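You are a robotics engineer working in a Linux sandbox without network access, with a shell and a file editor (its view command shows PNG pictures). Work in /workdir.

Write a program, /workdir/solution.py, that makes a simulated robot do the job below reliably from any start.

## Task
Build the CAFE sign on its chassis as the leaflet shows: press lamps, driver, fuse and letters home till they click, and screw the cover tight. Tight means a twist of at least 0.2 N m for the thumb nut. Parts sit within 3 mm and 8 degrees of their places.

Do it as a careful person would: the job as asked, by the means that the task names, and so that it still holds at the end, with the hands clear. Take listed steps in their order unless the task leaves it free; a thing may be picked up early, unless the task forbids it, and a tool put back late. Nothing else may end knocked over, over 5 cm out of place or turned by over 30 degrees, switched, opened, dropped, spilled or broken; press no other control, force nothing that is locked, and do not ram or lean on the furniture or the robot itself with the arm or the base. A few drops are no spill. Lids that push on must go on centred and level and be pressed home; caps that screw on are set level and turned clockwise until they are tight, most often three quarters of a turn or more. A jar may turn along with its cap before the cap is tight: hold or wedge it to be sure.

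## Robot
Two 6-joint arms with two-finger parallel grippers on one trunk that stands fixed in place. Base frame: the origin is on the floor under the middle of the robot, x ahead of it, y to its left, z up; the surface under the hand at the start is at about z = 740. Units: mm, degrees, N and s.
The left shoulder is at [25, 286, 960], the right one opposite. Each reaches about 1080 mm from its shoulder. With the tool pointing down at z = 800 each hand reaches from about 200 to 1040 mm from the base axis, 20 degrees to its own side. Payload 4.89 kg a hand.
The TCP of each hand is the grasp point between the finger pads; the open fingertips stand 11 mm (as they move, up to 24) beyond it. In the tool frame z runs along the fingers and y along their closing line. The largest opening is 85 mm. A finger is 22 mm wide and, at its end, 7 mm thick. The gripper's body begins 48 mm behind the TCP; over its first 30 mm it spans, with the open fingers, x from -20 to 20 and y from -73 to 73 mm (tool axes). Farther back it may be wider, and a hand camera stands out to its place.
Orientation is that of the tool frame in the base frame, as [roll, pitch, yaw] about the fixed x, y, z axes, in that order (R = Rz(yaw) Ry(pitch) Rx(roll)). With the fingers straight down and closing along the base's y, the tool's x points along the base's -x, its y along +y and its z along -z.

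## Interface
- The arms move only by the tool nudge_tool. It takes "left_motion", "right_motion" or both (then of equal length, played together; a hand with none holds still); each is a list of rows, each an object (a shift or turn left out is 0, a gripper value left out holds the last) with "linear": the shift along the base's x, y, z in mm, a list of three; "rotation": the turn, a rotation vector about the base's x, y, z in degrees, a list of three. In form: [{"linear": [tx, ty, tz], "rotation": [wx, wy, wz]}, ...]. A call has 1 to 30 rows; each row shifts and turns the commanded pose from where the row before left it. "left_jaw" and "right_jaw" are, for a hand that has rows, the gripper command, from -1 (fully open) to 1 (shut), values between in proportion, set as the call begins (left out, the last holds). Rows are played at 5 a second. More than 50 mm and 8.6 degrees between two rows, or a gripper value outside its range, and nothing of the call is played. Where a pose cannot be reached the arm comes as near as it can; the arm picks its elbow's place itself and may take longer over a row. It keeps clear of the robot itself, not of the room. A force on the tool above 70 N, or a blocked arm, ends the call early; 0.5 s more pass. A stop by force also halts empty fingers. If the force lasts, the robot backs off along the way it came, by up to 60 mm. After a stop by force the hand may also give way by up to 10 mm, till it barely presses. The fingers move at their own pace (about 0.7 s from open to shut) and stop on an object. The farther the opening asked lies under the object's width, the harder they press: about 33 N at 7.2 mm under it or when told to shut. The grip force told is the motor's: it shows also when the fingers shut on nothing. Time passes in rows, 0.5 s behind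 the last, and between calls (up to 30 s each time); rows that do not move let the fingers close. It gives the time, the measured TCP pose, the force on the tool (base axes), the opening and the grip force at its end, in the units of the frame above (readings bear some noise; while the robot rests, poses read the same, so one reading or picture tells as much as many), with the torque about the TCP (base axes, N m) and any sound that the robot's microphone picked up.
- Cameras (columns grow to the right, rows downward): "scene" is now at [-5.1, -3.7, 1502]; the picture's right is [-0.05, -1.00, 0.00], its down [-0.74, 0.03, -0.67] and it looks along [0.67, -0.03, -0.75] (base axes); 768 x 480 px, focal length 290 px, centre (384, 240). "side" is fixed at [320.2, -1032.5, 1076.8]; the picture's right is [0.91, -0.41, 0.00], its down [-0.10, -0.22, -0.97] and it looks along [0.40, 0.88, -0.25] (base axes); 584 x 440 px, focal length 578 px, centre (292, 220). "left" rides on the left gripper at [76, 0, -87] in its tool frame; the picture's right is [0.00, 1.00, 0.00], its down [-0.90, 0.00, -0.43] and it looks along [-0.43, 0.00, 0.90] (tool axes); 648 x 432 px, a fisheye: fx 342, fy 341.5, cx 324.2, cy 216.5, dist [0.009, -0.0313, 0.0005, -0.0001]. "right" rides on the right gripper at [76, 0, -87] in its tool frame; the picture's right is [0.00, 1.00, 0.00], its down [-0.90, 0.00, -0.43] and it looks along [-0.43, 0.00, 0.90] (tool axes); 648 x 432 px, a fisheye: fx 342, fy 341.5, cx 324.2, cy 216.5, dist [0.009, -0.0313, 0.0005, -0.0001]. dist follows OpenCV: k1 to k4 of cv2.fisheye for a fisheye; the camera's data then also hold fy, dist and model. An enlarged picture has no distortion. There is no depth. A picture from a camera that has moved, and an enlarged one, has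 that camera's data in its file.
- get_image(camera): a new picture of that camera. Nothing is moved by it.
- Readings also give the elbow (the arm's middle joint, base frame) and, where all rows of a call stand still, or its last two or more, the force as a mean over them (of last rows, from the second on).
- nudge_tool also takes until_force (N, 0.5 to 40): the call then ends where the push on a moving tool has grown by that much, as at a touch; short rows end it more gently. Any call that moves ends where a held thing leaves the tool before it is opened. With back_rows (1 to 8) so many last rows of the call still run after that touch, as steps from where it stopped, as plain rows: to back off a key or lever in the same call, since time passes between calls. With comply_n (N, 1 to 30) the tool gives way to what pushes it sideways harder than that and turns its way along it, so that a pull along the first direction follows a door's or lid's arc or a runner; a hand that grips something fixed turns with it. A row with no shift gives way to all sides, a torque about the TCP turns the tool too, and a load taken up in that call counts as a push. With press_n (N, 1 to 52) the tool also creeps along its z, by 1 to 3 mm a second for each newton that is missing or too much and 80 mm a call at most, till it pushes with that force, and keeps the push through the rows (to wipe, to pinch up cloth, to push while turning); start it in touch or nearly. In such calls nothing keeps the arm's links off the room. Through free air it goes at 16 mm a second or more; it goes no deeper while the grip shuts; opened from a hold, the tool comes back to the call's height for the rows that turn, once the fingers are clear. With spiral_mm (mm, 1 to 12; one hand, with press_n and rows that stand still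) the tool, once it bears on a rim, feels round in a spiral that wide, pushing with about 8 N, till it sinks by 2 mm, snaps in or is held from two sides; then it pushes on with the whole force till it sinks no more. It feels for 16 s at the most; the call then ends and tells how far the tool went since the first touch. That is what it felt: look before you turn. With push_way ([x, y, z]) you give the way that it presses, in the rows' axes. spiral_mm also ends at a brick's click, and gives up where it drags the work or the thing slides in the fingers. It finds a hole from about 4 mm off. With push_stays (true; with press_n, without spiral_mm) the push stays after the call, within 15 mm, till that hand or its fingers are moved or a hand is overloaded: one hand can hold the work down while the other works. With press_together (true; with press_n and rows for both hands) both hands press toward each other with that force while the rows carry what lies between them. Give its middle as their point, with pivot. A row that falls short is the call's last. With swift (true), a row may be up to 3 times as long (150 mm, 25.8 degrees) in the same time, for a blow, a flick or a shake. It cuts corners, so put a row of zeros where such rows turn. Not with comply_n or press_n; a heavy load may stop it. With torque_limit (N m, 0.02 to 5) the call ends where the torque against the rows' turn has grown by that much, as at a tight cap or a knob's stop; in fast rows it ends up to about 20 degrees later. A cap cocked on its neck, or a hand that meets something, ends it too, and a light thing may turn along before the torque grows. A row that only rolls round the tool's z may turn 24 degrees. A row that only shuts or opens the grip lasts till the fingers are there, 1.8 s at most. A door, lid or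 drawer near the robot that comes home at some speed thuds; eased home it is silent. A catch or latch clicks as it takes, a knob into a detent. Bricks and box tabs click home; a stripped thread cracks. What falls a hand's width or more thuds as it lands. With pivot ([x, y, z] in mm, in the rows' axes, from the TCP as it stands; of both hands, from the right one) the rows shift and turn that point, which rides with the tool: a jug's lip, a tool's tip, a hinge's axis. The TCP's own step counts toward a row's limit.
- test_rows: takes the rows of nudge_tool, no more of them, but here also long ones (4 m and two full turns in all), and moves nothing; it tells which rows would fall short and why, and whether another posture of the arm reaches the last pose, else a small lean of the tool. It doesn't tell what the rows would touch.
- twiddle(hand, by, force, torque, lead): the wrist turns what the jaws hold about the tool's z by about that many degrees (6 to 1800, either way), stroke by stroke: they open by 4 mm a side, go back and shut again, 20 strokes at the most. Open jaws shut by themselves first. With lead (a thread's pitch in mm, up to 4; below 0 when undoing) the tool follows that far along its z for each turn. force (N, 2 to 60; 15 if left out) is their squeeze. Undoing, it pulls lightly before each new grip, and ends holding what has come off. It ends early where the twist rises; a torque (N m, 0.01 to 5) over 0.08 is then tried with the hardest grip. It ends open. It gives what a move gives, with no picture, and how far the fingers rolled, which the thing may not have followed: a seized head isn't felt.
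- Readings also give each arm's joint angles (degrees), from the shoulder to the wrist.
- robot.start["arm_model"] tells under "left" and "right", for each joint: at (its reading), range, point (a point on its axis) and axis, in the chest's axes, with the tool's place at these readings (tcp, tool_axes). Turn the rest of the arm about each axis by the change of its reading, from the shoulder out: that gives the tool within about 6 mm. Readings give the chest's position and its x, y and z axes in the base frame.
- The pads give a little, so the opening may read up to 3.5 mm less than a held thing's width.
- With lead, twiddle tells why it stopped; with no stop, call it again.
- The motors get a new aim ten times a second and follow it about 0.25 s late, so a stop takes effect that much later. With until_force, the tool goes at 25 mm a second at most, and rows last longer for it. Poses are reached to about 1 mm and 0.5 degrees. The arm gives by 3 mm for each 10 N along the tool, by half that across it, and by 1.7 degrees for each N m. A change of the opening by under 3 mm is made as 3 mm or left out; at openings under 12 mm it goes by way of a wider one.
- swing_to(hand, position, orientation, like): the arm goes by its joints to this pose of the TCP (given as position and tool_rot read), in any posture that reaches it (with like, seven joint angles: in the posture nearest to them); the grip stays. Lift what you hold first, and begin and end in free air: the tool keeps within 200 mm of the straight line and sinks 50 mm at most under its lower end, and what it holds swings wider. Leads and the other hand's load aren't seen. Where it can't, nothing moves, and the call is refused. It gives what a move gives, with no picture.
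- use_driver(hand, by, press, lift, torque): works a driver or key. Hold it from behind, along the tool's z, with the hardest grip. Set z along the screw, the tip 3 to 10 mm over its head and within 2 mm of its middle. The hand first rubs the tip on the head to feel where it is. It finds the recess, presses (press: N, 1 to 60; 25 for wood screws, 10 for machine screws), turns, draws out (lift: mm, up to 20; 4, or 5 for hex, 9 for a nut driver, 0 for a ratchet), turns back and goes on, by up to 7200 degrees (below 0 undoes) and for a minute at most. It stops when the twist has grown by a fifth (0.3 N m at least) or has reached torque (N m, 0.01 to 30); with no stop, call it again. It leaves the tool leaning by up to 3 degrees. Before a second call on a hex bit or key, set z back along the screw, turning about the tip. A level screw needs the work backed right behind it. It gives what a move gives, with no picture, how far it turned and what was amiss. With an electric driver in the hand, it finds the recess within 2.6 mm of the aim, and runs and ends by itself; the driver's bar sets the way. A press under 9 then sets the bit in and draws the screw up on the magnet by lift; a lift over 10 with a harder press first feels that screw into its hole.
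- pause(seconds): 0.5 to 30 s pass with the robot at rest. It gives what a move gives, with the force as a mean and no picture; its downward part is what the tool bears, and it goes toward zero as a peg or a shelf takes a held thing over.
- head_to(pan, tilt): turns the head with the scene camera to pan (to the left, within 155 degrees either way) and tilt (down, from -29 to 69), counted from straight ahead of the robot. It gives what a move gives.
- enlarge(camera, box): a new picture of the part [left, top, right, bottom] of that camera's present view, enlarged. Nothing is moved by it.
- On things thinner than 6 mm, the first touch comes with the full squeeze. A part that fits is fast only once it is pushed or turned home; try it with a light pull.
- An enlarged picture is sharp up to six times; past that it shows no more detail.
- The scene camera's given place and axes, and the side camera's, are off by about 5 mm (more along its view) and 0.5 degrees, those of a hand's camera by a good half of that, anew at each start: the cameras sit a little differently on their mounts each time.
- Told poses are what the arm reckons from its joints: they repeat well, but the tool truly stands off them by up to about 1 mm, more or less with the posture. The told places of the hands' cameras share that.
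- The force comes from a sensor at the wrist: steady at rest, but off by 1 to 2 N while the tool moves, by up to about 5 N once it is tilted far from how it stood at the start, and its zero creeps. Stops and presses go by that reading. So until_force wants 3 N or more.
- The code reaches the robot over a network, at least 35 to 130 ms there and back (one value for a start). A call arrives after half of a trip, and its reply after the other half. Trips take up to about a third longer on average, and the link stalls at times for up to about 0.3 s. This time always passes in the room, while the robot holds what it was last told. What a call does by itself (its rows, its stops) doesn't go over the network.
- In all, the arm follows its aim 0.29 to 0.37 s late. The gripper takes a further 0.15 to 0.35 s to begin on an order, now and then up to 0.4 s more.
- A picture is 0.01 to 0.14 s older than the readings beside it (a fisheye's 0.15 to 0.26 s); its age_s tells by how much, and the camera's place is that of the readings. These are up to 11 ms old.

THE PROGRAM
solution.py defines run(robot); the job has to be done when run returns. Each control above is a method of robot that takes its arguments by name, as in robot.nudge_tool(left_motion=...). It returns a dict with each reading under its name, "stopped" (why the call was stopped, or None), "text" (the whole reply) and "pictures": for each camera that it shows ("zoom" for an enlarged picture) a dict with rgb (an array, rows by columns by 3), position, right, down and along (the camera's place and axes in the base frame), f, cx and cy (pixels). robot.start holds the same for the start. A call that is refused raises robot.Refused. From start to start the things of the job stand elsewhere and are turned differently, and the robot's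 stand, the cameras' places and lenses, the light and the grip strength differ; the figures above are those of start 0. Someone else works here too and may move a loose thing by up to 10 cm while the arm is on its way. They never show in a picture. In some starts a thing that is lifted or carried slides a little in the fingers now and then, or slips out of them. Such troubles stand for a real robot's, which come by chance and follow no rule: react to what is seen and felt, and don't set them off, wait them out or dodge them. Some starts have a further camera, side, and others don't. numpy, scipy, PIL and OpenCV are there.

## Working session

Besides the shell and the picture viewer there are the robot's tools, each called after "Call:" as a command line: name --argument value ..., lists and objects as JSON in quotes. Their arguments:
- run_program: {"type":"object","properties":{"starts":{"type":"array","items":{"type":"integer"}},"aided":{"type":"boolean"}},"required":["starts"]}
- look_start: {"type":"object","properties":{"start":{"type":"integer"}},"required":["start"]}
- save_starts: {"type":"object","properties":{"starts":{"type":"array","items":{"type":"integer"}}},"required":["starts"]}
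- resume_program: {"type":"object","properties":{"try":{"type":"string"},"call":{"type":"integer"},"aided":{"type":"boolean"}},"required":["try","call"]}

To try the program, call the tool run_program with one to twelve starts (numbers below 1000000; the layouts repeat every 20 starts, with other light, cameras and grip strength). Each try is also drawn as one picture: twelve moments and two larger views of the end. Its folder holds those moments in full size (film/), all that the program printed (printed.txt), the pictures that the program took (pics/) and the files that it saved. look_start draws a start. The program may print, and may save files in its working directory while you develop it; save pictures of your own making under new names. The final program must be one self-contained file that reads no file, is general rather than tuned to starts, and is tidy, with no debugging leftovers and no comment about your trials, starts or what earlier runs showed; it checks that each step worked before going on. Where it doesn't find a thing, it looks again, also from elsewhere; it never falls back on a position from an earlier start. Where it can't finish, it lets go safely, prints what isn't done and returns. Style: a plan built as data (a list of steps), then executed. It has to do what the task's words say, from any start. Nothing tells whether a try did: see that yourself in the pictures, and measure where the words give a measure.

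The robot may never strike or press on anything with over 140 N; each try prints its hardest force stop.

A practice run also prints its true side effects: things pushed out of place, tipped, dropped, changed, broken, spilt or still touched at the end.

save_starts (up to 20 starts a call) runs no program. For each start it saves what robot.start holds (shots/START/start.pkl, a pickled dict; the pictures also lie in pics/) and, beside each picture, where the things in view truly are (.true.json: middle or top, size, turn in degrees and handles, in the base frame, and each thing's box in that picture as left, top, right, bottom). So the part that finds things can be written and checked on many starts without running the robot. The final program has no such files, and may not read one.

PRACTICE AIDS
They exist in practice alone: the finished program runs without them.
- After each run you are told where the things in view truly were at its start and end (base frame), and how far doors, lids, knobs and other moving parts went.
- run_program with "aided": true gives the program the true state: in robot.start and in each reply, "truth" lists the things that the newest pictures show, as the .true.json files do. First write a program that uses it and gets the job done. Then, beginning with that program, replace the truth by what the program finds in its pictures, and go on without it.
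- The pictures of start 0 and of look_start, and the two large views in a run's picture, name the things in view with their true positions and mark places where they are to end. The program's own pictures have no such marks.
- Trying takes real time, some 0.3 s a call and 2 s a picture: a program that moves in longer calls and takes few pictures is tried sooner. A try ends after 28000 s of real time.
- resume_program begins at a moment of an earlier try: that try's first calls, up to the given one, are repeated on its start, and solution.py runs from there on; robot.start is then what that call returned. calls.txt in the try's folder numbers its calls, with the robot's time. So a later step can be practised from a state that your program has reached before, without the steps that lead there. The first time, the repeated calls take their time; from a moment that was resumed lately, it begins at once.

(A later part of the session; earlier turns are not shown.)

```bash
cd /workdir && cat src/50_planning.py src/90_plan.py
```

```text
# ---------------------------------------------------------------- planning

SKY = TABLE + 76.0     # what travels above this height clears everything on the table
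TILTS = (0, -10, 10, -20, 20, -28, 28, -36, 36)
ROLLS = (0, -15, 15, -34, 34, 56)    # tilts for a part that has fallen; from -34 to 56 it makes a quarter turn
CANT = 17


@dataclass(eq=False)
class Grip:
    """A way for an arm to hold a kind of part."""
    arm: Arm
    kind: Kind
    turn: int
    tilt: int = 0     # about the fingers' closing line
    cant: int = 0     # across it, so that one finger stands higher than the other
    play: int = 14    # how much wider than the part the fingers open
    tips: tuple = ()  # where the fingertips go, if not to the kind's usual place

    @property
    def width(self):
        return self.kind.grips[self.turn]

    @property
    def opening(self):
        return self.width + self.play

    @cached_property
    def hold(self):
        """The tool's pose in the part's frame."""
        if self.tips:
            return frame(*self.tips, self.turn, self.tilt) @ DOWN @ frame(z=-fingertip(self.width))
        tilt, cant = np.radians([self.tilt, self.cant])
        tips = 5 + self.width / 2 * abs(np.sin(cant)) if self.cant else self.kind.grip_height
        middle = (tips + self.kind.height) / 2
        beyond = (middle - tips - 11 * abs(np.sin(tilt))) / np.cos(tilt) / np.cos(cant)
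        return frame(0, 0, middle, self.turn, self.tilt, self.cant) @ DOWN @ frame(z=beyond - fingertip(self.width))


@dataclass
class Route:
    """The next leg of a part's way: to its seat, or to a spot on the table for a new grip."""
    thing: Thing
    grip: Grip
    goal: np.ndarray
    seats: bool
    cost: float


def rests(thing):
    """The ways to lay the thing on one of its sides with its y axis, which the fingers span, nearly where a level one is now.

    Gives for each the quarter turns then still needed, a block in that pose with the thing's size, and its surface."""
    kind, pose = thing.kind, thing.pose
    spins = [0]
    if kind.period < 90:
        spins = np.degrees(np.arctan2(pose[2, 1], pose[2, 0])) + np.array([0, 30, 60] if abs(pose[2, 2]) > 0.9 else [0])
    for spin, quarter in product(spins, QUARTER_TURNS):
        rest = frame(yaw=-spin)
        rest[:3, :3] = quarter @ rest[:3, :3]
        length, width, height = size = np.abs(quarter) @ kind.size
        rest[:3, 3] = [0, 0, height / 2] - rest[:3, :3] @ kind.middle
        block = Thing(replace(kind, solids=[box(0, 0, length, width, 0, height)], grips={0: round(width)}), pose @ inverse(rest))
        if width < 70 and abs(block.pose[2, 1]) < 0.55:
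            up = abs(quarter[2, 2]) if kind.two_sided else quarter[2, 2]
            unwieldy = up == 0 and size[np.argmin(np.abs(quarter[:2, 2]))] > 70
            yield 1 - up + unwieldy, block, apply(rest, aspects_of(kind).surface + kind.middle)


def bites(block, surface, tilt):
    """Places for the fingertips on the block, from the deepest to the highest, with how poorly they hold.

    They clear what it lies on now, and the table when it is set down."""
    length, width, height = block.kind.size
    tips = np.mgrid[-length / 2:length / 2:2.0, 0:1, 2:height:2.0].reshape(3, -1).T
    across, _, along = (frame(pitch=tilt) @ DOWN)[:3, :3].T
    aside, behind = np.abs(surface @ across - (tips @ across)[:, None]), (tips @ along)[:, None] - surface @ along
    padded = (aside < 10) & (behind > 1) & (behind < 30)
    touch = np.min([padded[:, side * surface[:, 1] > width / 2 - 1].mean(axis=1) for side in (-1, 1)], axis=0)
    middles = padded @ surface / np.maximum(padded.sum(axis=1), 1)[:, None]
    flaws = np.linalg.norm(middles - block.kind.middle, axis=1) / 10 + 0.5 / (touch / max(touch.max(), 0.01) + 0.01)
    up = block.pose[2, :3]
    over = tips @ up - 11 * abs(across @ up) - width / 2 * abs(up[1]) - (surface @ up).min()
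    fits = (tips[:, 2] - 11 * abs(across[2]) > 2.5) & ~np.any((aside < 26) & (behind > 42) | (behind > 88), axis=1)
    for clearance in (3, 7, 11):
        rated = np.where(fits & (over > clearance), flaws, np.inf)
        if rated.min() < 6:
            yield tuple(tips[np.argmin(rated)]), rated.min()


class Bench:
    """What is known to stand on the table, and the ways to get at it."""

    def __init__(self, arms):
        self.arms = arms
        self.room = None
        self.sign = Thing(CHASSIS, np.eye(4))
        self.loose = []
        self.missing = {kind: kind.count for kind in PARTS}

    def aloft(self, tool, opening, load=None):
        """The tool's pose, raised until the hand and its load are above SKY and any part that stands on end."""
        points = hand_points(round(opening))
        if load:
            points = np.vstack([points, apply(load.pose, load.kind.corners)])
        sky = max([SKY] + [2 * thing.middle[2] - TABLE + 15 for thing in self.loose])
        return shifted(tool, z=max(0.0, sky - apply(tool, points)[:, 2].min()))

    def add_to_sign(self, kind, seat):
        solids = self.sign.kind.solids + [solid.placed(seat) for solid in kind.solids]
        self.sign.kind = replace(self.sign.kind, solids=solids)
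        self.missing[kind] -= 1

    def update(self, kind, seen, sought=None):
        """Takes in what the map shows of the kind. Things that should have shown, and did not, go first."""
        known = sorted((thing for thing in self.loose if thing.kind is kind), key=seen.shows)
        found = seen.find(kind, self.missing[kind], known)
        kept = [old for old in known if old is not sought and all(apart(old.pose, new.pose) > kind.radius for new in found)]
        self.loose = [thing for thing in self.loose if thing.kind is not kind] + (found + kept)[:self.missing[kind]]
        return found

    def obstacles(self, near, reach, but=None):
        things = [thing for thing in self.loose if thing is not but and apart(thing.pose, near) < reach + thing.kind.radius]
        body = [(thing.kind.bulk, thing.pose) for thing in things]
        if but is not self.sign and apart(self.sign.pose, near) < reach + self.sign.kind.radius:
            body += [(solid, pose) for solid, pose in self.sign.body if solid.z1 - solid.z0 > 2]
        return body

    def headroom(self, arm, tool, opening):
        """How far the arm stays from the wall and the leaflet, and its wrist from the things on the table."""
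        points, joints = apply(tool, hand_points(round(opening))), arm.posture(tool).joints
        gaps = [self.room.wall - points[:, 1].max(), self.room.wall - joints[:, 1].max() - 55, joints[:, 2].min() - SKY - 45]
        for solid, pose in self.room.leaflet:
            back = inverse(pose)
            gaps += [solid.distance(apply(back, points)).min(), solid.distance(apply(back, joints)).min() - 60]
        return min(gaps)

    def effort(self, grip, pose, but=None):
        """How awkward the grip is on a part with that pose; infinite if it can't be done."""
        arm, tool, opening = grip.arm, pose @ grip.hold, grip.opening
        postures = [arm.posture(shifted(tool, z=rise)) for rise in (0, SKY - pose[2, 3])]
        spare, roll = min(p.spare for p in postures), max(abs(p.roll) for p in postures)
        if spare < 7 or roll > 165:
            return np.inf
        points = apply(tool, hand_points(opening))
        points = points[points[:, 2] < SKY]
        gap = min(self.headroom(arm, tool, opening) - 3, 12.0 if points[:, 2].min() > TABLE + 2 else 0.0)
        obstacles = self.obstacles(pose, 120, but)
        for where in {id(at): at for _, at in obstacles}.values():
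            local = apply(inverse(where), points)
            for solid in (solid for solid, at in obstacles if at is where):
                gap = min(gap, solid.distance(local[local[:, 2] < solid.z1 + 12]).min(initial=np.inf))
        if gap < 1.0:
            return np.inf
        return abs(grip.tilt) / 8 + abs(grip.cant) / 4 + max(0, 35 - spare) / 12 + (12 - gap) ** 2 / 20 + (roll / 130) ** 2

    def options(self, kind, pose, tilts=(0,), but=None, **manner):
        """The possible grips with their efforts, the easiest first."""
        grips = [Grip(arm, kind, turn, tilt, **manner) for arm in self.arms for turn in kind.grips for tilt in tilts]
        rated = [(self.effort(grip, pose, but), grip) for grip in grips]
        return sorted((pair for pair in rated if pair[0] < np.inf), key=lambda pair: pair[0])

    def picks(self, thing):
        """The ways to take the thing off the table; awkward ones only if there are no others."""
        manners = [{}, {"play": 6}]
        if thing.kind.height - 12 > min(thing.kind.grips.values()) * np.sin(np.radians(CANT)):
            manners += [{"cant": CANT}, {"cant": -CANT}]
        for index, manner in enumerate(manners):
            if found := self.options(thing.kind, thing.pose, TILTS + (-45, 45) * bool(index), thing, **manner):
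                return found
        return []

    def route(self, kind, seat):
        """The best next leg for getting a loose part of the kind into the seat."""
        fits = self.options(kind, self.sign.pose @ seat, play=8)
        things = [thing for thing in self.loose if thing.kind is kind]
        if not fits or not things:
            raise Trouble(f"no {kind.name} is in sight" if fits else "no hand reaches the seat")
        routes = []
        for thing in things:
            for effort, grip in self.options(kind, thing.pose, but=thing):
                routes += [Route(thing, grip, seat @ frame(yaw=fit.turn - grip.turn), True, effort + fitting)
                           for fitting, fit in fits
                           if fit.arm is grip.arm and (fit.turn - grip.turn) % max(kind.period, 1) == 0]
        if min((route.cost for route in routes), default=np.inf) > 5:
            routes += [route for thing in things for route in self.detours(thing, fits)]
        if not routes:
            raise Trouble(f"no hand can take the {kind.name}")
        return min(routes, key=lambda route: route.cost)

    def detours(self, thing, fits):
        """Legs to free spots where a hand that reaches the seat can take the thing over."""
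        kind = thing.kind
        picks = list({pick[1].arm: pick for pick in reversed(self.picks(thing))}.values())
        fits = list({(fit[1].arm, fit[1].turn % max(kind.period, 1)): fit for fit in reversed(fits)}.values())
        for effort, grip in picks:
            for fitting, fit in fits:
                for spot in self.spots(thing, grip.arm, fit.arm):
                    poses = [frame(*spot, TABLE, yaw) for yaw in range(0, 360, 45)]
                    costs = [self.effort(grip, pose, but=thing) + self.handover(fit, pose, thing) for pose in poses]
                    if min(costs) < np.inf:
                        cost = effort + fitting + min(costs) + 2
                        yield Route(thing, grip, poses[np.argmin(costs)], False, cost)
                        if min(costs) < 3:
                            break

    def righting(self, thing):
        """The best leg for a part that lies anyhow: to a free spot, and nearer to upright if that can be done."""
        legs = []
        for (turns, block, surface), tilt in product(rests(thing), ROLLS):
            lean = np.degrees(np.arccos((block.pose @ frame(pitch=tilt))[2, 2].clip(-1, 1)))
            for tips, flaw in bites(block, surface, tilt) if lean < 62 else ():
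                for arm, play in product(self.arms, (14, 7)):
                    grip = Grip(arm, block.kind, 0, tilt, play=play, tips=tips)
                    cost = 20 * turns + flaw + lean / 8 + 28 / play + self.effort(grip, block.pose, but=thing)
                    legs.append((cost, grip, block))
        for cost, grip, block in sorted(legs, key=lambda leg: leg[0]):
            for goal in self.resting_places(grip, thing) if cost < np.inf else ():
                return Route(block, grip, goal, False, cost)
        raise Trouble(f"no hand can take the {thing.kind.name} where it lies")

    def resting_places(self, grip, thing):
        """Poses on the table in which the grip can leave the thing."""
        for spot in self.spots(thing, grip.arm):
            poses = [frame(*spot, TABLE, yaw) for yaw in range(0, 360, 45)]
            efforts = [self.effort(grip, pose, but=thing) for pose in poses]
            if min(efforts) < np.inf:
                yield poses[np.argmin(efforts)]

    def handover(self, fit, pose, thing):
        """The effort of taking the thing from that pose with any grip that fits like `fit`."""
        turns = [turn for turn in fit.kind.grips if (turn - fit.turn) % max(fit.kind.period, 1) == 0]
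        turn = min(turns, key=lambda turn: abs(wrap(turn + yaw_of(pose))))
        return self.effort(Grip(fit.arm, fit.kind, turn), pose, but=thing)

    def leeway(self, thing, points):
        """How much room there would be round the thing at each of the points on the table."""
        room = self.room.inland_at(points) - 20
        for solid, pose in self.obstacles(thing.pose, np.inf, but=thing):
            room = np.minimum(room, solid.distance(apply(inverse(pose), points + [0, 0, 5])))
        return room - thing.kind.radius

    def spots(self, thing, *arms):
        """A few roomy places for the thing that the arms reach well."""
        points = self.room.survey.grid[::8, ::8].reshape(-1, 3)
        room = self.leeway(thing, points)
        stretch = np.max([np.hypot(*(points - arm.base)[:, :2].T) for arm in arms], axis=0)
        merit = np.minimum(room, 45) - np.maximum(stretch - 870, 0) / 3 - np.hypot(*(points - self.sign.pose[:3, 3])[:, :2].T) / 30
        chosen = []
        for index in np.argsort(-np.where(room > 0, merit, -np.inf))[:min(300, np.sum(room > 0))]:
            if len(chosen) < 6 and all(np.hypot(*(points[index, :2] - spot)) > 45 for spot in chosen):
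                chosen.append(points[index, :2])
        return chosen

    def pull(self, steps):
        """The shortest shift of the chassis that brings all the steps' seats within easy reach."""
        def spare(shift):
            seats = [shifted(self.sign.pose @ step.seat, *shift) for step in steps]
            return min(max(arm.posture(frame(*seat[:2, 3], SKY + 32) @ DOWN).spare for arm in self.arms) for seat in seats)

        def merit(shift):
            back = inverse(shifted(self.sign.pose, *shift))
            gaps = [CHASSIS.bulk.distance(apply(back @ thing.pose, thing.kind.bulk.corners)).min() for thing in self.loose]
            return min(spare(shift), 18) - np.hypot(*shift) / 10 + min(*gaps, 8) / 3

        if spare((0, 0)) > 11:
            return None
        return max(((x, y) for x in range(-48, 1, 4) for y in range(-40, 41, 8) if np.hypot(x, y) < 48.5), key=merit)


# ---------------------------------------------------------------- the plan

@dataclass
class Step:
    name: str
    kind: Kind
    seat: np.ndarray    # in the chassis's frame


PLAN = [
    *(Step(f"lamp {n}", LAMP, frame(x, BAY_Y, DECK + 5)) for n, x in enumerate(BAYS, 1)),
    Step("driver", DRIVER, frame(DRIVER_X, SERVICE_Y, DECK)),
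    Step("fuse", FUSE, frame(FUSE_X, SERVICE_Y, DECK - 0.5)),
    *(Step(f"collar {n}", COLLAR, frame(x, BAY_Y, DECK)) for n, x in enumerate(BAYS, 1)),
    *(Step(kind.name, kind, frame(x, BAY_Y, DECK + 22)) for kind, x in zip(LETTERS, BAYS)),
    Step("cover", COVER, frame(0, SERVICE_Y, DECK)),
    *(Step(f"nut {n}", NUT, frame(x, SERVICE_Y, DECK + 28)) for n, x in enumerate(STUDS, 1)),
]
```

```bash
cd /workdir && sed -n 1,330p src/60_job.py
```

```text
# ---------------------------------------------------------------- the work

SURVEY_AREA = (450, -800), (1180, 820)
SURVEY_STRIPS = ((820, 250), (330, -230), (-150, -800))
IN_FRONT = np.array([[x, y, TABLE] for x in range(600, 900, 12) for y in range(-500, 500, 12)])
LOOKOUTS = ((760, 150), (760, 420), (520, 420), (520, 150), (520, -150), (520, -480), (760, -480), (760, -150))
# How far a held part may have moved along the pads, across them and down. One camera can hardly
# tell the first from the last: a part sits aside after a grip or a push, and slides while it is carried.
ASIDE, SLID = (2, 2, 0.3), (0.1, 1, 5)
PITCH, TIGHT = 0.8, 0.3    # of the studs' thread; the twist given to the nuts in N m


class Job:
    def __init__(self, robot):
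        self.robot = robot
        readings = dict(robot.start)
        self.arms = [Arm(robot, side, readings) for side in ("left", "right")]
        self.bench = Bench(self.arms)
        self.head_mount = np.eye(4)
        self.trace = frame(*LOOKOUTS[0], TABLE)    # where the part in work was last

    # ------------------------------------------------------------ getting about

    def park(self, arm):
        if np.linalg.norm((arm.pose - arm.rest)[:3, 3]) > 20:
            self.travel(arm, arm.rest)

    def travel(self, arm, goal, opening=None):
        """Goes over everything on the table to the goal, or to where it is above SKY."""
        if goal is not arm.rest:
            self.park(self.arms[1 - self.arms.index(arm)])
        widest = max(arm.opening, opening or 0)
        arm.rise(self.bench.aloft(arm.pose, arm.opening, arm.load)[2, 3])
        goal = self.bench.aloft(goal, opening or arm.opening, arm.load)
        middle = (arm.pose + goal)[:3, 3] / 2
        inland = frame(min(middle[0], 680), min(middle[1], 300), 900) @ DOWN
        ways = [arm.path(arm.pose, goal, 45), arm.path(arm.pose, inland, 45) + arm.path(inland, goal, 45)[1:]]
        ways = [[arm.pose] + [self.bench.aloft(pose, widest, arm.load) for pose in way[1:-1]] + [goal] for way in ways]
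        if self.bench.room:
            gaps = [min(self.bench.headroom(arm, pose, widest) for pose in way) for way in ways]
            ways = ways if gaps[0] > min(12, gaps[1] - 1) else ways[1:]
        if arm.follow(ways[0], opening=opening):
            raise Trouble(f"the {arm.side} arm was stopped: {arm.readings['stopped']}")
        if np.linalg.norm((arm.pose - goal)[:3, 3]) > 3:
            arm.move(goal)

    # ------------------------------------------------------------ looking

    def head_views(self):
        for arm in self.arms:
            self.park(arm)
        whole = View(self.robot.get_image(camera="scene")["pictures"]["scene"])
        views = []
        for strip in SURVEY_STRIPS:
            pixels = whole.project([[x, y, TABLE] for x, _ in SURVEY_AREA for y in strip]).clip(0, whole.rgb.shape[1::-1])
            area = [int(edge) for edge in (*pixels.min(axis=0), *pixels.max(axis=0))]
            views.append(View(self.robot.enlarge(camera="scene", box=area)["pictures"]["zoom"], self.head_mount))
        return views

    def survey(self, views, doubted=None):
        """Finds the table, the chassis, the leaflet and the loose parts in the head's views.

        The head can't tell which way up a part lies, so it leaves the doubted kind alone."""
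        bench, hands = self.bench, [pair for arm in self.arms for pair in arm.body]
        rough = Map(views, *SURVEY_AREA, 5.0, IN_FRONT, hands).match(bench.sign.kind, np.array([780.0, 0]), 400)
        seen = Map(views, *SURVEY_AREA, 2.0, IN_FRONT, hands)
        sign = seen.sharpen(seen.match(bench.sign.kind, rough.pose[:2, 3], 30))
        if sign.score < 0.55:
            raise Trouble("the chassis is not in sight")
        if apart(sign.pose, bench.sign.pose) > 8 or abs(wrap(yaw_of(sign.pose) - yaw_of(bench.sign.pose))) > 5:
            bench.sign = sign
        bench.room, bench.loose = Room(seen), [thing for thing in bench.loose if thing.kind is doubted]
        seen.explain(sign.body)
        bench.room.find_leaflet()
        for kind in PARTS:
            if bench.missing[kind] and kind is not doubted:
                bench.update(kind, seen)
        log_survey(self, sign)  #dbg

    def circle(self, arm, point, swing, back, radius=None):
        """Views of the point from three sides, and what of the hand hides part of each."""
        for place in np.linspace(point[:2], (600, 0), 25):
            poses = [frame(*place, TABLE + 155, turn) @ frame(x=-back) @ DOWN for turn in (-swing, 0, swing)]
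            if all(min(self.bench.headroom(arm, pose, 85), arm.posture(pose).spare) > 15 for pose in poses):
                break
        views, screens = [], []
        for pose in poses:
            self.travel(arm, pose, opening=85)
            arm.play([STILL])
            views.append(arm.look(point, radius))
            screens.append(arm.fingers)
        return views, screens

    def hunt(self, kind, point, radius=None):
        """The likeliest pose of an unknown part of the kind: anywhere in view, or within `radius` of the point."""
        bench, arm = self.bench, self.arms[int(point[1] < 0)]
        reach, step = (radius + 70, 0.5 + radius / 200) if radius else (230, 1.3)
        maps = [self.flatten(view, frame(*point), reach, step, screens + bench.room.leaflet)
                for view, screens in zip(*self.circle(arm, point, 110, 30, radius and radius + 45))]
        for seen in maps:
            seen.open &= bench.room.inland_at(seen.grid) > -10
        thing = Hunt(kind, maps, bench.sign, bench.loose).best()
        log_hunt(self, kind, point, radius, maps, thing)  #dbg
        return thing

    def locate(self, kind):
        """Finds a part of the kind that is not on the list, looking first where it was last."""
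        places = sorted(LOOKOUTS, key=lambda place: apart(frame(*place), self.trace))
        for place in [self.trace[:2, 3], *places]:
            hunch = self.hunt(kind, np.r_[place, TABLE])
            if hunch.score > 0.5 and (thing := self.hunt(kind, hunch.middle, kind.radius)).score > 0.85:
                self.trace = thing.pose
                return thing
        raise Trouble(f"the {kind.name} is nowhere to be seen")

    def calibrate_hand(self, arm):
        """Finds how the hand's camera sits, from three views of the chassis; finds the chassis too."""
        sign = self.bench.sign
        views, screens = self.circle(arm, sign.pose[:3, 3], 80, 0)
        seen = self.flatten(views[1], sign.pose, 260, 2.5, screens[1])
        guess = seen.sharpen(seen.match(sign.kind, sign.pose[:2, 3], 60))
        pose, mount, agreement = calibrate(views, screens, sign.kind.solids, guess.pose, [10, 10, 3, 3, 3, 4, 0.4, 0.4, 0.4])
        note("calibrated", arm.side, six(pose), six(mount), agreement, guess.score)  #dbg
        if agreement < 0.3:
            raise Trouble(f"the {arm.side} hand's camera does not make out the chassis")
        sign.pose, arm.mount = pose, mount

    def prepare(self):
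        """Learns the table and the cameras' errors."""
        self.robot.head_to(pan=0, tilt=45)
        views = self.head_views()
        self.survey(views)
        seen = self.bench.sign.pose
        for arm in sorted(self.arms, key=lambda arm: arm.sign * seen[1, 3]):
            self.calibrate_hand(arm)
        exact = self.bench.sign.pose
        view = min(views, key=lambda view: abs(view.project(seen[:3, 3])[0] - view.rgb.shape[1] / 2))
        self.head_mount = inverse(view.told) @ exact @ inverse(seen) @ view.told
        for view in views:
            view.pose = view.told @ self.head_mount
        self.survey(views)
        self.bench.sign.pose = exact

    def flatten(self, view, middle, reach, step, screens):
        return Map([view], middle[:2, 3] - reach, middle[:2, 3] + reach, step, self.bench.room.ground, screens)

    def spot(self, arm, thing):
        """Looks for the thing with the hand's camera; gives it back if it is about where it was."""
        kind, known = thing.kind, sum(other.kind is thing.kind for other in self.bench.loose)
        seen = self.flatten(arm.look(), thing.pose, 150 + kind.radius, 1.0 + kind.radius / 70, arm.fingers)
        seen.explain(self.bench.sign.body)
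        for found in self.bench.update(kind, seen, thing):
            note("  spotted", kind.name, six(found.pose), round(found.score, 2), "expected", six(thing.pose))  #dbg
            turned = wrap(yaw_of(found.pose) - yaw_of(thing.pose), kind.period) if kind.period else 0
            if apart(found.pose, thing.pose) < 20 and abs(turned) < 16:
                found.pose = frame(*found.pose[:3, 3], yaw_of(thing.pose) + turned)
                return found
        if sum(other.kind is kind for other in self.bench.loose) < known:
            raise Trouble(f"the {kind.name} is gone from its place")
        return None

    def sight_sign(self, arm, view):
        """The chassis's pose as this arm's camera sees it from where it is."""
        sign, screens = self.bench.sign, arm.fingers + arm.cargo
        pose, agreement = refine(view, sign.kind.solids, sign.pose, [4, 4, 1.2, 1.5, 0.3, 0.3], (5, 2.5, 1.2, 0.8), screens, 2.0)
        if agreement < 0.5:
            note("  sign not where expected", agreement)  #dbg
            found = self.flatten(view, sign.pose, 320, 3.0, screens).match(sign.kind, sign.pose[:2, 3], 110)
            pose, agreement = refine(view, sign.kind.solids, found.pose, [8, 8, 1.2, 3, 0.3, 0.3], (12, 6, 3, 1.5, 0.8), screens, 2.0)
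        log_fit("sign", arm, view, sign.kind.solids, sign.pose, pose, agreement, screens)  #dbg
        if agreement < 0.5:
            raise Trouble("the chassis is not where it was")
        sign.pose = level(pose)
        return pose

    def sight_load(self, arm, doubts, view=None):
        """Measures how the part sits in the fingers, in a close view unless one is given."""
        load, kind = arm.load, arm.load.kind
        reaches = (6, 3, 1.5, 1) if view else (3, 1.5, 0.8, 0.6)
        view = view or arm.look(apply(arm.pose @ load.pose, [0, 0, kind.height / 2]), min(kind.radius + 8, 70))
        axes = frame(yaw=yaw_of(inverse(load.pose)))
        solids = [solid.placed(inverse(axes)) for solid in kind.solids]
        guess = arm.pose @ load.pose @ axes
        screens = [(solid, arm.pose) for solid in hand_solids(load.grip.width + 4)[3:]] + self.bench.sign.body
        pose, agreement = refine(view, solids, guess, [*doubts, 0.6 if kind.period else 1e-3, 0.4, 0.2], reaches, screens, 1.0)
        if doubts is SLID: note("    (aside)", six(inverse(guess) @ refine(view, solids, guess, [*ASIDE, 0.6 if kind.period else 1e-3, 0.4, 0.2], reaches, screens, 1.0)[0]))  #dbg
        log_fit(kind.name, arm, view, solids, guess, pose, agreement, screens)  #dbg
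        load.pose = inverse(arm.pose) @ pose @ inverse(axes)

    # ------------------------------------------------------------ handling

    def take(self, grip, pose):
        """Closes the fingers on the part that has this pose."""
        arm, tool = grip.arm, pose @ grip.hold
        way_out = np.cross(tool[:3, 1], np.cross([0, 0, 1], tool[:3, 1]))
        top = apply(pose, grip.kind.corners)[:, 2].max()
        arm.move(shifted(tool, *way_out * max(top + 6 - apply(tool, hand_points(grip.opening))[:, 2].min(), 26)))
        if arm.lower(tool):
            raise Trouble(f"the fingers met something on their way to the {grip.kind.name}")
        arm.shut()
        if abs(arm.opening - grip.width) > 3.5:
            arm.play([STILL], opening=grip.opening)
            raise Trouble(f"the fingers missed the {grip.kind.name}")
        held = inverse(grip.hold)
        held[[0, 2], 3] = (inverse(arm.pose) @ pose)[[0, 2], 3]
        arm.load = Load(grip, held)

    def set_down(self, arm, spot):
        kind, tool = arm.load.kind, spot @ inverse(arm.load.pose)
        self.travel(arm, tool)
        arm.move(shifted(tool, z=34))
        zero = arm.push
        if arm.lower(shifted(tool, z=7)):
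            raise Trouble(f"something lies where the {kind.name} was to be set down")
        arm.lower(shifted(tool, z=-5), pace=2.0, force=3.5)
        arm.relax(zero)
        self.trace = level(arm.pose @ arm.load.pose)
        self.bench.loose.append(Thing(kind, self.trace))
        arm.let_go()

    def put_away(self, arm):
        """Leaves what the hand holds on a free spot of the table."""
        for spot in self.bench.resting_places(arm.load.grip, Thing(arm.load.kind, arm.pose @ arm.load.pose)):
            try:
                return self.set_down(arm, spot)
            except Trouble:
                if not arm.load:
                    return

    def fetch(self, step):
        """Gets a part into a hand that can put it in; gives that hand and the part's seat."""
        bench = self.bench
        for _ in range(8):
            route = bench.route(step.kind, step.seat)
            grip, arm, self.trace = route.grip, route.grip.arm, route.thing.pose
            note(step.name, "route", arm.side, grip.turn, grip.tilt, six(route.thing.pose), route.seats, six(route.goal), round(route.cost, 1))  #dbg
            self.travel(arm, route.thing.pose @ grip.hold, opening=grip.opening)
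            thing = self.spot(arm, route.thing)
            if not thing or bench.effort(grip, thing.pose, but=thing) == np.inf:
                continue
            self.take(grip, thing.pose)
            bench.loose.remove(thing)
            if route.seats:
                return arm, route.goal
            self.set_down(arm, route.goal)
        raise Trouble(f"the {step.kind.name} could not be fetched")

    def recover(self, kind):
        """Finds the part that gave trouble, however it lies, and stands it upright on a free spot."""
        bench = self.bench
        listed = [thing for thing in bench.loose if thing.kind is kind]
        if len(listed) == bench.missing[kind]:
            bench.loose.remove(min(listed, key=lambda thing: apart(thing.pose, self.trace)))
        for legs in range(6):
            thing = self.locate(kind)
            bench.loose = [other for other in bench.loose if other.kind in PARTS] + [thing]
            if thing.stands and (legs or bench.leeway(thing, level(thing.pose)[None, :3, 3]) > 5):
                thing.pose = level(thing.pose)
                return
            try:
                route = bench.righting(thing)
                note("righting", route.grip.arm.side, route.grip.tilt, route.grip.play, np.round(route.grip.tips, 1), route.grip.kind.size, six(route.thing.pose @ route.grip.hold), six(route.goal), route.cost)  #dbg
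                self.travel(route.grip.arm, route.thing.pose @ route.grip.hold, opening=route.grip.opening)
                self.take(route.grip, route.thing.pose)
            finally:
                bench.loose.remove(thing)
            self.set_down(route.grip.arm, route.goal)
        raise Trouble(f"the {kind.name} could not be set upright")

    def draw_near(self, steps):
        """Slides the chassis closer, by its fuse holder, if a seat is beyond easy reach."""
        bench = self.bench
        shift = bench.pull(steps)
        if shift is None:
            return
        holder = frame(FUSE_X, SERVICE_Y, DECK)
        options = bench.options(HOLDER, bench.sign.pose @ holder, TILTS[:5], play=10)
        if not options:
            raise Trouble("no hand reaches the chassis")
        grip = options[0][1]
        arm = grip.arm
        note("pull", shift, arm.side, grip.turn, grip.tilt)  #dbg
        self.travel(arm, bench.sign.pose @ holder @ grip.hold, opening=grip.opening)
        self.take(grip, self.sight_sign(arm, arm.look()) @ holder)
        arm.move(shifted(arm.pose, *shift), pace=6.0)
        bench.sign.pose = shifted(bench.sign.pose, *shift)
        arm.let_go()
        arm.rise(SKY + 40)
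        self.sight_sign(arm, arm.look())

    def aim(self, arm, seat, sign, doubts):
        """Lines the held part up just over its seat; gives the chassis's pose as seen from there."""
        load, kind = arm.load, arm.load.kind
        hover = shifted(sign @ seat @ inverse(load.pose), z=kind.lead + 3)
        if arm.pose[2, 3] > hover[2, 3] + 8:
            if apart(arm.pose, hover) > 3:
                arm.move(shifted(hover, z=arm.pose[2, 3] - hover[2, 3]))
            arm.lower(hover)
        sign = self.sight_sign(arm, arm.look())
        self.sight_load(arm, doubts)
        note("  off at hover", six(inverse(sign @ seat) @ arm.pose @ load.pose))  #dbg
        arm.move(shifted(sign @ seat @ inverse(load.pose), z=kind.lead), within=0.8, pace=5.0)
        return sign

    def insert(self, arm, seat):
        """Pushes the held part past the rim of its seat; gives the tool's goal and its unloaded push."""
        load, kind = arm.load, arm.load.kind
        self.sight_load(arm, ASIDE)
        self.travel(arm, self.bench.sign.pose @ seat @ inverse(load.pose))
        view = arm.look()
        sign = self.sight_sign(arm, view)
        self.sight_load(arm, SLID, view)
        for attempt in range(4):
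            sign = self.aim(arm, seat, sign, ASIDE if attempt else SLID)
            goal, zero = sign @ seat @ inverse(load.pose), arm.push
            arm.clicked = False
            if kind.lead < kind.rim + 10 or not arm.lower(shifted(goal, z=kind.rim + 3), pace=3.0, force=4.0):
                arm.lower(shifted(goal, z=-1.5), pace=1.5, force=3.5)
            note("  touched at", six(inverse(sign @ seat) @ arm.pose @ load.pose))  #dbg
            if arm.over(goal) < kind.rim + 4:
                arm.press(kind.push, max(arm.over(goal), 0) + 2)
                arm.relax(zero)
                note("  pushed to", six(inverse(sign @ seat) @ arm.pose @ load.pose), arm.clicked)  #dbg
                if attempt and not arm.clicked and arm.over(goal) > 0.58 * kind.rim:
                    arm.play([STILL] * 2, press_n=kind.push, spiral_mm=3)
                    note("  felt", six(inverse(sign @ seat) @ arm.pose @ load.pose), arm.clicked)  #dbg
            if arm.over(goal) < 0.58 * kind.rim or kind.clicks and arm.clicked:
                return goal, zero
            arm.rise(goal[2, 3] + kind.lead + 3)
        raise Trouble(f"the {kind.name} does not go into its seat")
```

```bash
cd /workdir && sed -n 331,700p src/60_job.py; cat devsrc/log.py devsrc/full.py
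```

```text
    def press_home(self, arm, goal, zero):
        """Presses harder till the part has clicked, if it is one that does, and checks how deep it sits."""
        kind = arm.load.kind
        for force in (30, 38, 45):
            if kind.clicks and not arm.clicked:
                arm.press(force, max(arm.over(goal), 0) + 2)
                arm.relax(zero)
                note("  pressed", force, arm.over(goal), arm.clicked)  #dbg
        if not (arm.clicked if kind.clicks else arm.over(goal) < 2.5):
            raise Trouble(f"the {kind.name} does not go home")

    def screw(self, arm):
        """Runs the held nut down its stud and tightens it."""
        arm.play([{"rotation": [0, 0, -15]}] * 4, press_n=6)
        arm.load, turned = None, 60
        for _ in range(6):
            reply = self.robot.twiddle(hand=arm.side, by=1800, lead=PITCH, torque=TIGHT)
            log_call(arm, [STILL], {}, reply)  #dbg
            arm.read(reply)
            turned += reply["fingers rolled"]
            if "twist" in str(reply["stopped"]):
                note("  tight after", turned)  #dbg
                dev_torque(arm)  #dbg
                return
        raise Trouble("the nut does not come tight")

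    def fit(self, step):
        arm, seat = self.fetch(step)
        goal, zero = self.insert(arm, seat)
        if step.kind is NUT:
            self.screw(arm)
        else:
            self.press_home(arm, goal, zero)
        dev_seated(self, arm, seat)  #dbg
        self.bench.add_to_sign(step.kind, seat)
        arm.let_go()
        arm.rise(self.bench.aloft(arm.pose, arm.opening)[2, 3])
        dev_released(self, arm, step, seat)  #dbg

    # ------------------------------------------------------------ the whole job

    def clear_hands(self):
        for arm in self.arms:
            if arm.load:
                self.put_away(arm)
        for arm in self.arms:
            self.park(arm)

    def persist(self, action, kind=None):
        """Does the action; after trouble, frees the hands, takes a fresh look and tries again.

        The part of that kind is looked at closely if it has slipped, or gives trouble once more."""
        doubted = None
        for attempt in range(6):
            try:
                if attempt:
                    self.clear_hands()
                    self.survey(self.head_views(), doubted)
                if doubted:
                    self.recover(doubted)
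                return action()
            except Slipped as slip:
                print(f"trouble: {slip}")
                note("TROUBLE", slip)  #dbg
                doubted, self.trace = kind, slip.pose
            except (Trouble, self.robot.Refused) as trouble:
                print(f"trouble: {trouble}")
                note("TROUBLE", trouble)  #dbg
                doubted = kind if attempt else None
        raise Trouble("out of attempts")

    def build(self, plan):
        """Carries out the plan; gives the steps that are left undone."""
        todo = list(plan)
        try:
            self.persist(self.prepare)
            self.persist(lambda: self.draw_near(todo))
            while todo:
                self.persist(lambda: self.fit(todo[0]), todo[0].kind)
                todo.pop(0)
        except Trouble:
            pass
        self.persist(self.clear_hands)
        return todo
# ---- dev only
import json,pickle,time,os,sys,traceback
np.set_printoptions(suppress=True,linewidth=200)
class Dev: variant=0; calls=0; zooms=0; clock=0; t0=time.time(); last=None; truth=None; f=None
def six(T): return [float(x) for x in np.round(np.r_[T[:3,3],Rotation.from_matrix(T[:3,:3]).as_euler('xyz',degrees=True)[::-1]],2)]
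def note(*a):
    s=f'[{Dev.calls} {Dev.clock:.0f}s {time.time()-Dev.t0:.0f}r] '+' '.join(str(round(float(x),2)) if isinstance(x,(float,np.floating)) else str(x) for x in a)
    open('log.txt','a').write(s+'\n')
class Proxy:
    def __init__(s,r): s.r=r; s.start=r.start; s.Refused=r.Refused
    def __getattr__(s,n):
        def f(**k):
            Dev.calls+=1; rep=getattr(s.r,n)(**k); Dev.clock=rep.get('clock',Dev.clock); Dev.zooms+=n=='enlarge'
            if 'truth' in rep: Dev.truth=rep['truth']
            return rep
        return f
SKIP=('left_','right_','chest','head ','pictures','text','clock','stopped','truth','left joints','right joints','stops so')
def log_call(arm,rows,options,l):
    h=arm.side; d=np.round(np.sum([r.get('linear',[0,0,0]) for r in rows],0),1).tolist()
    note('      .',h[0],len(rows),d,{k[-5:]:round(v,2) if isinstance(v,float) else v for k,v in options.items()},'->',l[h+'_position'],l[h+'_tool_rot'],'F',l[h+'_ft_force'],'T',l[h+'_ft_torque'],'w',l[h+'_gripper_width'],(l['stopped'] or '')[:70],{k:v for k,v in l.items() if not k.startswith(SKIP)} or '')
def log_survey(job,sign):
    b=job.bench; note('survey',six(sign.pose),sign.score,'wall',b.room.wall,[six(p) for _,p in b.room.leaflet],[(t.kind.name,*np.round(six(t.pose)[:4:1]).astype(int)[[0,1,3]].tolist(),round(t.score,2)) for t in b.loose])
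def log_fit(tag,arm,view,solids,guess,pose,q,screens):
    note('    fit',tag,'#',Dev.zooms-1,six(inverse(guess)@pose),'q',q,six(pose) if tag=='sign' else '')
    pickle.dump(dict(tag=tag,n=Dev.zooms-1,call=Dev.calls,mount=arm.mount,tool=arm.pose,w=arm.opening,guess=guess,pose=pose,q=q,load=arm.load and (arm.load.kind.name,arm.load.pose),side=arm.side),open('fits.pkl','ab'))
def dev_seated(job,arm,seat):
    if not DEEP or not arm.load: return
    sign=job.sight_sign(arm,arm.look()); k=arm.load.kind
    job.sight_load(arm,ASIDE)
    note('  SEATED',k.name,six(inverse(sign@seat)@arm.pose@arm.load.pose))
def dev_released(job,arm,step,seat):
    if DEEP:
        sign=job.sight_sign(arm,arm.look()); k=step.kind; v=arm.look(apply(sign@seat,[0,0,k.height/2]),k.radius+10)
        p,q=refine(v,k.solids,sign@seat,[2,2,1,2 if k.period else .001,1,1],(3,1.5,.8,.6),arm.fingers,1.0); log_fit('free '+k.name,arm,v,k.solids,sign@seat,p,q,[])
    note('DONE',step.name); dev_save(job,step.name)
class _P(pickle.Pickler):
    def persistent_id(s,o):
        if isinstance(o,Kind) and o in (*PARTS,CHASSIS,HOLDER): return 'k'+o.name
        if isinstance(o,Proxy): return 'robot'
        if isinstance(o,View): return 'none'
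        if isinstance(o,dict) and 'scene' in o or isinstance(o,dict) and 'zoom' in o: return 'none'
        if isinstance(o,np.ndarray) and o.ndim==3 and o.dtype!=np.float64: return 'none'
def dev_save(job,name):
    if not Dev.save: return
    try:
        import gzip,types
        if Job.__module__ not in sys.modules or not hasattr(sys.modules[Job.__module__],'Job'):
            m=types.ModuleType('devmod'); m.__dict__.update({k:v for k,v in globals().items() if not k.startswith('__')}); sys.modules['devmod']=m
            for v in list(globals().values()):
                if isinstance(v,type) and v.__module__==Proxy.__module__ and v is not Proxy: v.__module__='devmod'
        job.bench.room.survey.known={}
        with gzip.open(f'state_{Dev.calls}.gz','wb',compresslevel=1) as g: _P(g).dump(job)
    except Exception as e: note('save failed',repr(e))
def dev_load(path,robot):
    import gzip
    class U(pickle.Unpickler):
        def persistent_load(s,p): return robot if p=='robot' else None if p=='none' else next(k for k in (*PARTS,CHASSIS,HOLDER) if k.name==p[1:])
        def find_class(s,m,n): return globals()[n] if n in globals() and not m.startswith(('numpy','scipy')) else super().find_class(m,n)
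    return U(gzip.open(path)).load()
Dev.save=True
def dev_slot():
    k=0
    while True:
        try: os.mkdir(f'/workdir/lock/{k}'); return k
        except FileExistsError: k+=1

def dev_torque(arm):
    if not DEEP: return
    arm.shut(); t0=arm.twist; y0=yaw_of(arm.pose); out=[]
    for i in range(8):
        arm.play([{'rotation':[0,0,-1.5]},STILL]); out.append((round(wrap(yaw_of(arm.pose)-y0),1),round(arm.twist-t0,2)))
        if abs(arm.twist-t0)>0.3: break
    note('  TORQUE',out)
def log_hunt(job,kind,point,radius,maps,thing):
    note('  hunt',kind.name,np.round(point),radius,'->',thing.middle.round(1),'up',thing.pose[2,:3].round(2),'score',thing.score)
    pickle.dump(dict(kind=kind.name,point=point,radius=radius,n=Dev.zooms-3,cams=[m.views[0].pose for m in maps],tools=[m.screens[0][1] for m in maps],pose=thing.pose,score=thing.score,call=Dev.calls,sign=job.bench.sign.pose,truth=Dev.truth),open('hunts.pkl','ab'))
DEEP=False
def run(robot):
    job=Job(Proxy(robot))
    try:
        left=job.build(PLAN); print('left',[s.name for s in left])
    except Exception: note(traceback.format_exc()); print(traceback.format_exc()[-500:])
    print(Dev.clock,round(time.time()-Dev.t0))
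```

```bash
cd /workdir && cat t25.py; echo ------; cat devsrc/drops.py; echo -----; cat dd.py; echo ----; cat t24.py; ls devsrc runs; cat lg.sh; cat pic.py
```

```text
# righting planner on random strays
from dv import *
import collections
def job_of(path):
    j=dev_load(path,None); return j
rng=np.random.default_rng(int(sys.argv[1])); S=sorted(glob.glob('runs/014_start2*/state_*.gz')); res=collections.defaultdict(list)
for it in range(int(sys.argv[2])):
    path=S[rng.integers(len(S))]; j=job_of(path); b=j.bench
    kinds=[st.kind for st in PLAN if b.missing[st.kind]]
    if not kinds or not any(t.kind is kinds[0] for t in b.loose): continue
    k=kinds[0]; t=[t for t in b.loose if t.kind is k][0]; b.loose.remove(t)
    for n in range(200):
        p=t.pose[:2,3]+rng.uniform(0,1)*(b.sign.pose[:2,3]-t.pose[:2,3])+rng.normal(0,30,2)
        pose=frame(*p,0,rng.uniform(0,360)); Q=np.eye(4); Q[:3,:3]=QUARTER_TURNS[rng.integers(24)]; pose=pose@Q
        if k is COVER and abs(pose[2,0])>.5: continue
        ins=np.all(np.abs(apply(inverse(b.sign.pose),[*p,0])[:2])<[150,64])
        pose[2,3]+=TABLE+DECK*ins-apply(pose,k.corners)[:,2].min(); pts=apply(pose,aspects_of(k).surface+k.middle)+[0,0,.3]
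        if b.room.inland_at(pts).min()>0 and min([s.distance(apply(inverse(at),pts)).min() for s,at in b.obstacles(pose,150)]+[9])>0.1: break
    th=Thing(k,pose); t0=time.time(); log=[]; up=round(pose[2,2]); ok=False
    for leg in range(5):
        b.loose.append(th)
        if th.stands and (leg or b.leeway(th,level(th.pose)[None,:3,3])>5): ok=True; break
        try: r=b.righting(th)
        except Trouble: log.append('none'); break
        b.loose.remove(th); tool=r.thing.pose@r.grip.hold
        log.append((r.grip.arm.side[0],round(np.degrees(np.arccos(-tool[2,2]))),r.grip.tilt,r.grip.width,r.grip.play,np.round(r.grip.tips).astype(int).tolist()[::2],round(r.cost)))
        th=Thing(k,r.goal@inverse(r.thing.pose)@th.pose)
    print(k.name,'up',up,'deck' if ins else '',p.round(),ok,log,round(time.time()-t0,1)); res[ok].append(1)
print({k:len(v) for k,v in res.items()})
------
DEEP=False
Dev.save=False
def around(job,arm,place):
    place=np.array(place[:2],float)-arm.base[:2]; place=arm.base[:2]+place*min(1,840/np.linalg.norm(place)); out=[]
    for turn in (-110,0,110):
        job.travel(arm,frame(*place,TABLE+150,turn)@frame(x=-30)@DOWN,opening=85); arm.play([STILL]); v=arm.look()
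        out.append(dict(n=Dev.zooms-1,mount=arm.mount,tool=arm.pose,w=arm.opening))
    return out
def run(robot):
    k=dev_slot(); rng=np.random.default_rng(k+10)
    job=Job(Proxy(robot)); b=job.bench
    fitted=[[0,1,6],[0,4,5,6,10],[],[1,2,7,8]][k%4]
    C,A,F,E=LETTERS
    drops=[[LAMP,DRIVER,FUSE,NUT,C,COLLAR,COVER,LAMP,NUT,A,COLLAR],[NUT,COVER,LAMP,A,COLLAR,LAMP,F,NUT,E,COLLAR,LAMP],[FUSE,LAMP,NUT,COVER,DRIVER,E,LAMP,NUT,COLLAR,F,LAMP],[COVER,DRIVER,NUT,LAMP,FUSE,F,COLLAR,C,NUT,LAMP,E]][k%4]
    seated=[]
    job.prepare()
    for i in fitted:
        try: job.fit(PLAN[i]); seated.append(i)
        except Trouble as t: note('T',t); job.clear_hands()
    for j,kind in enumerate(drops):
        try:
            things=[(b.picks(t),t) for t in b.loose if t.kind is kind]; things=[(p[0][0],p[0][1],t) for p,t in things if p]
            if not things: continue
            _,grip,thing=min(things,key=lambda x:x[0]); arm=grip.arm
            job.travel(arm,thing.pose@grip.hold,opening=grip.opening); thing=job.spot(arm,thing)
            if not thing: continue
            job.take(grip,thing.pose); b.loose.remove(thing)
            onsign=j%3==2 or j==7
            if onsign: place=apply(b.sign.pose,[rng.uniform(-130,130),rng.uniform(-45,45),0])[:2]
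            else: place=free(b,arm,rng)
            if np.hypot(*(place-arm.base[:2]))>880: place=arm.base[:2]+(place-arm.base[:2])*880/np.hypot(*(place-arm.base[:2]))
            tilt=rng.uniform(10,50) if onsign else rng.uniform(70,105)
            goal=frame(*place,TABLE+90,-arm.sign*45*(tilt>55))@frame(pitch=tilt)@DOWN
            job.travel(arm,frame(*place,TABLE+190,-arm.sign*45*(tilt>55))@DOWN)
            goal=aloft(goal,arm.opening,arm.load); arm.step(shifted(goal,z=70)); arm.step(goal); note('drop',kind.name,six(arm.pose),tilt,six(goal))
            arm.let_go(); arm.play([STILL]*3,opening=85); arm.step(shifted(arm.pose,z=70)); arm.step(frame(*arm.pose[:3,3],-arm.sign*45*(tilt>55))@DOWN)
            views=around(job,arm,place)
            pickle.dump(dict(kind=kind.name,place=place,views=views,truth=Dev.truth,sign=b.sign.pose,seated=list(seated),loose=[(t.kind.name,t.pose) for t in b.loose],ground=b.room.ground,onsign=onsign),open('drops.pkl','ab'))
        except Exception as t:
            note('T',traceback.format_exc())
            try: job.clear_hands()
            except Exception: pass
    job.clear_hands(); job.head_views()
    print(Dev.clock,time.time()-Dev.t0)
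def free(b,arm,rng):
    P=np.c_[rng.uniform(570,660,300),arm.sign*rng.uniform(-50,420,300),np.full(300,745)]; room=np.full(300,99.)
    for s,p in b.obstacles(b.sign.pose,np.inf): room=np.minimum(room,s.distance(apply(inverse(p),P)))
    return P[np.argmax(np.minimum(room,50)+rng.uniform(0,5,300)),:2]
-----
from an import *
NAME={'chassis':'sign chassis','cover':'driver cover','collar':'letter collar','lamp':'lamp module','driver':'lamp driver','fuse':'fuse cartridge'}
def drops(run):
    out=[];f=open(f'runs/{run}/drops.pkl','rb'); Z=zooms(run)
    while True:
        try: r=pickle.load(f)
        except EOFError: return out
        for v in r['views']: v['path']=Z[v['n']]
        r['run']=run
        T=[t for t in r['truth'] if t['name']==NAME.get(r['kind'],'letter face') and r['kind']!='nut']
        known=[p[:2,3] for k,p in r['loose']]+[(r['sign']@PLAN[i].seat)[:2,3] for i in r['seated']]
        T=[t for t in T if all(np.hypot(*(t['centre'][:2]-k))>7 for k in known)]
        r['true']=min(T,key=lambda t:np.hypot(*(t['centre'][:2]-r['place']))) if T else None
        out.append(r)
ALL=[r for s in (304,307,311,312) for r in drops(f'015_start{s}')]
if __name__=='__main__':
    for i,r in enumerate(ALL):
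        t=r['true']; print(i,r['run'][-3:],r['kind'],r['onsign'],r['place'].round(),t and (t['centre'],t['yaw'],t['tilt'],t['foot_top_z']))
    a,b=map(int,sys.argv[1:3])
    save([cv2.putText(np.ascontiguousarray(view(r['views'][1]).rgb.astype(np.uint8)),str(i)+r['kind'],(10,40),0,1.3,(0,255,255),3) for i,r in list(enumerate(ALL))[a:b]],5,.55)
----
from dd import *
def hunt(r,reach=200,place=None,step=1.0):
    k=KN[r['kind']]; place=r['place'] if place is None else place
    t=r['true']
    body=[(s,r['sign']) for s in CHASSIS.solids]+[(s,r['sign']@PLAN[i].seat) for i in r['seated'] for s in PLAN[i].kind.solids]+[(s,p) for n,p in r['loose'] for s in KN[n].solids]
    maps=[Map([view(v)],place-reach,place+reach,step,r['ground'],[(s,v['tool']) for s in hand_solids(85)[3:]]) for v in r['views']]
    for m in maps: m.open&=(m.grid[...,0]>495)&(m.grid[...,0]<935)
    return Hunt(k,maps,Thing(CHASSIS,r['sign']),[Thing(PLAN[i].kind,r['sign']@PLAN[i].seat) for i in r['seated']]+[Thing(KN[n],p) for n,p in r['loose']])
def show(r,th,size=200):
    ims=[]
    for v in r['views']:
        v=view(v); c=v.project(apply(th.pose,th.kind.middle)); half=max(30,1.5*th.kind.radius*v.focal/np.linalg.norm(v.eye-th.pose[:3,3])); sc=size/2/half
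        im=cv2.warpAffine(v.rgb.astype(np.uint8),np.array([[sc,0,size/2-sc*c[0]],[0,sc,size/2-sc*c[1]]]),(size,size),flags=cv2.INTER_CUBIC)
        b=th.kind.bulk; n=len(b.outline); P=((v.project(apply(th.pose,b.corners))-c)*sc+size/2).round().astype(np.int32)
        cv2.polylines(im,[P[:n]],True,(255,0,255),1,cv2.LINE_AA); cv2.polylines(im,[P[n:]],True,(0,255,255),1,cv2.LINE_AA); ims.append(im)
    return np.hstack(ims)
if __name__=='__main__':
    ims=[]
    for i in map(int,sys.argv[1:]) if sys.argv[1:] else range(len(ALL)):
        r=ALL[i]; t0=time.time(); t=r['true']
        if t and t['centre'][2]<700: continue
        near=np.array(t['centre'][:2])+[15,-10] if t else r['place']
        H=hunt(r,KN[r['kind']].radius+70 if t else 130,near); th=H.best(); m=apply(th.pose,th.kind.middle); tilt=np.degrees(np.arccos(th.pose[2,2]))
        print(i,r['kind'],round(time.time()-t0,1),'score',np.round(H.parts,2),'tilt',round(tilt),t and t['tilt'],(m-t['centre']).round(1) if t else m.round())
        ims.append(cv2.putText(show(r,th,150),str(i),(3,18),0,.6,(255,255,0),2))
    save(ims,4)
devsrc:
drops.py
full.py
log.py
run1.py

runs:
002_start1
003_start0
004_start0
005_start0
006_start0
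007_start0
007_start1
007_start2
007_start3
007_start4
007_start5
008_start20
008_start40
008_start60
008_start80
009_start0
009_start13
009_start18
009_start2
009_start4
009_start6
009_start8
009_start9
010_start0
010_start13
010_start4
010_start6
011_start0
011_start13
011_start4
011_start6
012_start101
012_start102
012_start103
012_start105
013_start101
013_start102
013_start103
013_start105
014_start204
014_start206
014_start207
014_start208
014_start209
014_start210
014_start211
014_start212
015_start304
015_start307
015_start311
015_start312
# lg.sh run : the log without moves and fits
grep -v "      \.\|    fit \|spotted\|slid?\|off at hover" runs/$1/log.txt | sed 's/ [0-9]*r\]/]/' | cut -c1-${2:-150}
# pic.py run call... : path of the picture taken at (or last before) that call
import sys,re,glob
def path(run,call):
    L=open(f'/workdir/runs/{run}/calls.txt').read().splitlines()
    n=sum('enlarge' in l for l in L if re.match(r'\s*\d+',l) and int(re.match(r'\s*(\d+)',l)[1])<=call)
    return sorted(glob.glob(f'/workdir/runs/{run}/pics/*zoom.png'))[n-1]
if __name__=='__main__': print(*[path(sys.argv[1],int(c)) for c in sys.argv[2:]])
```

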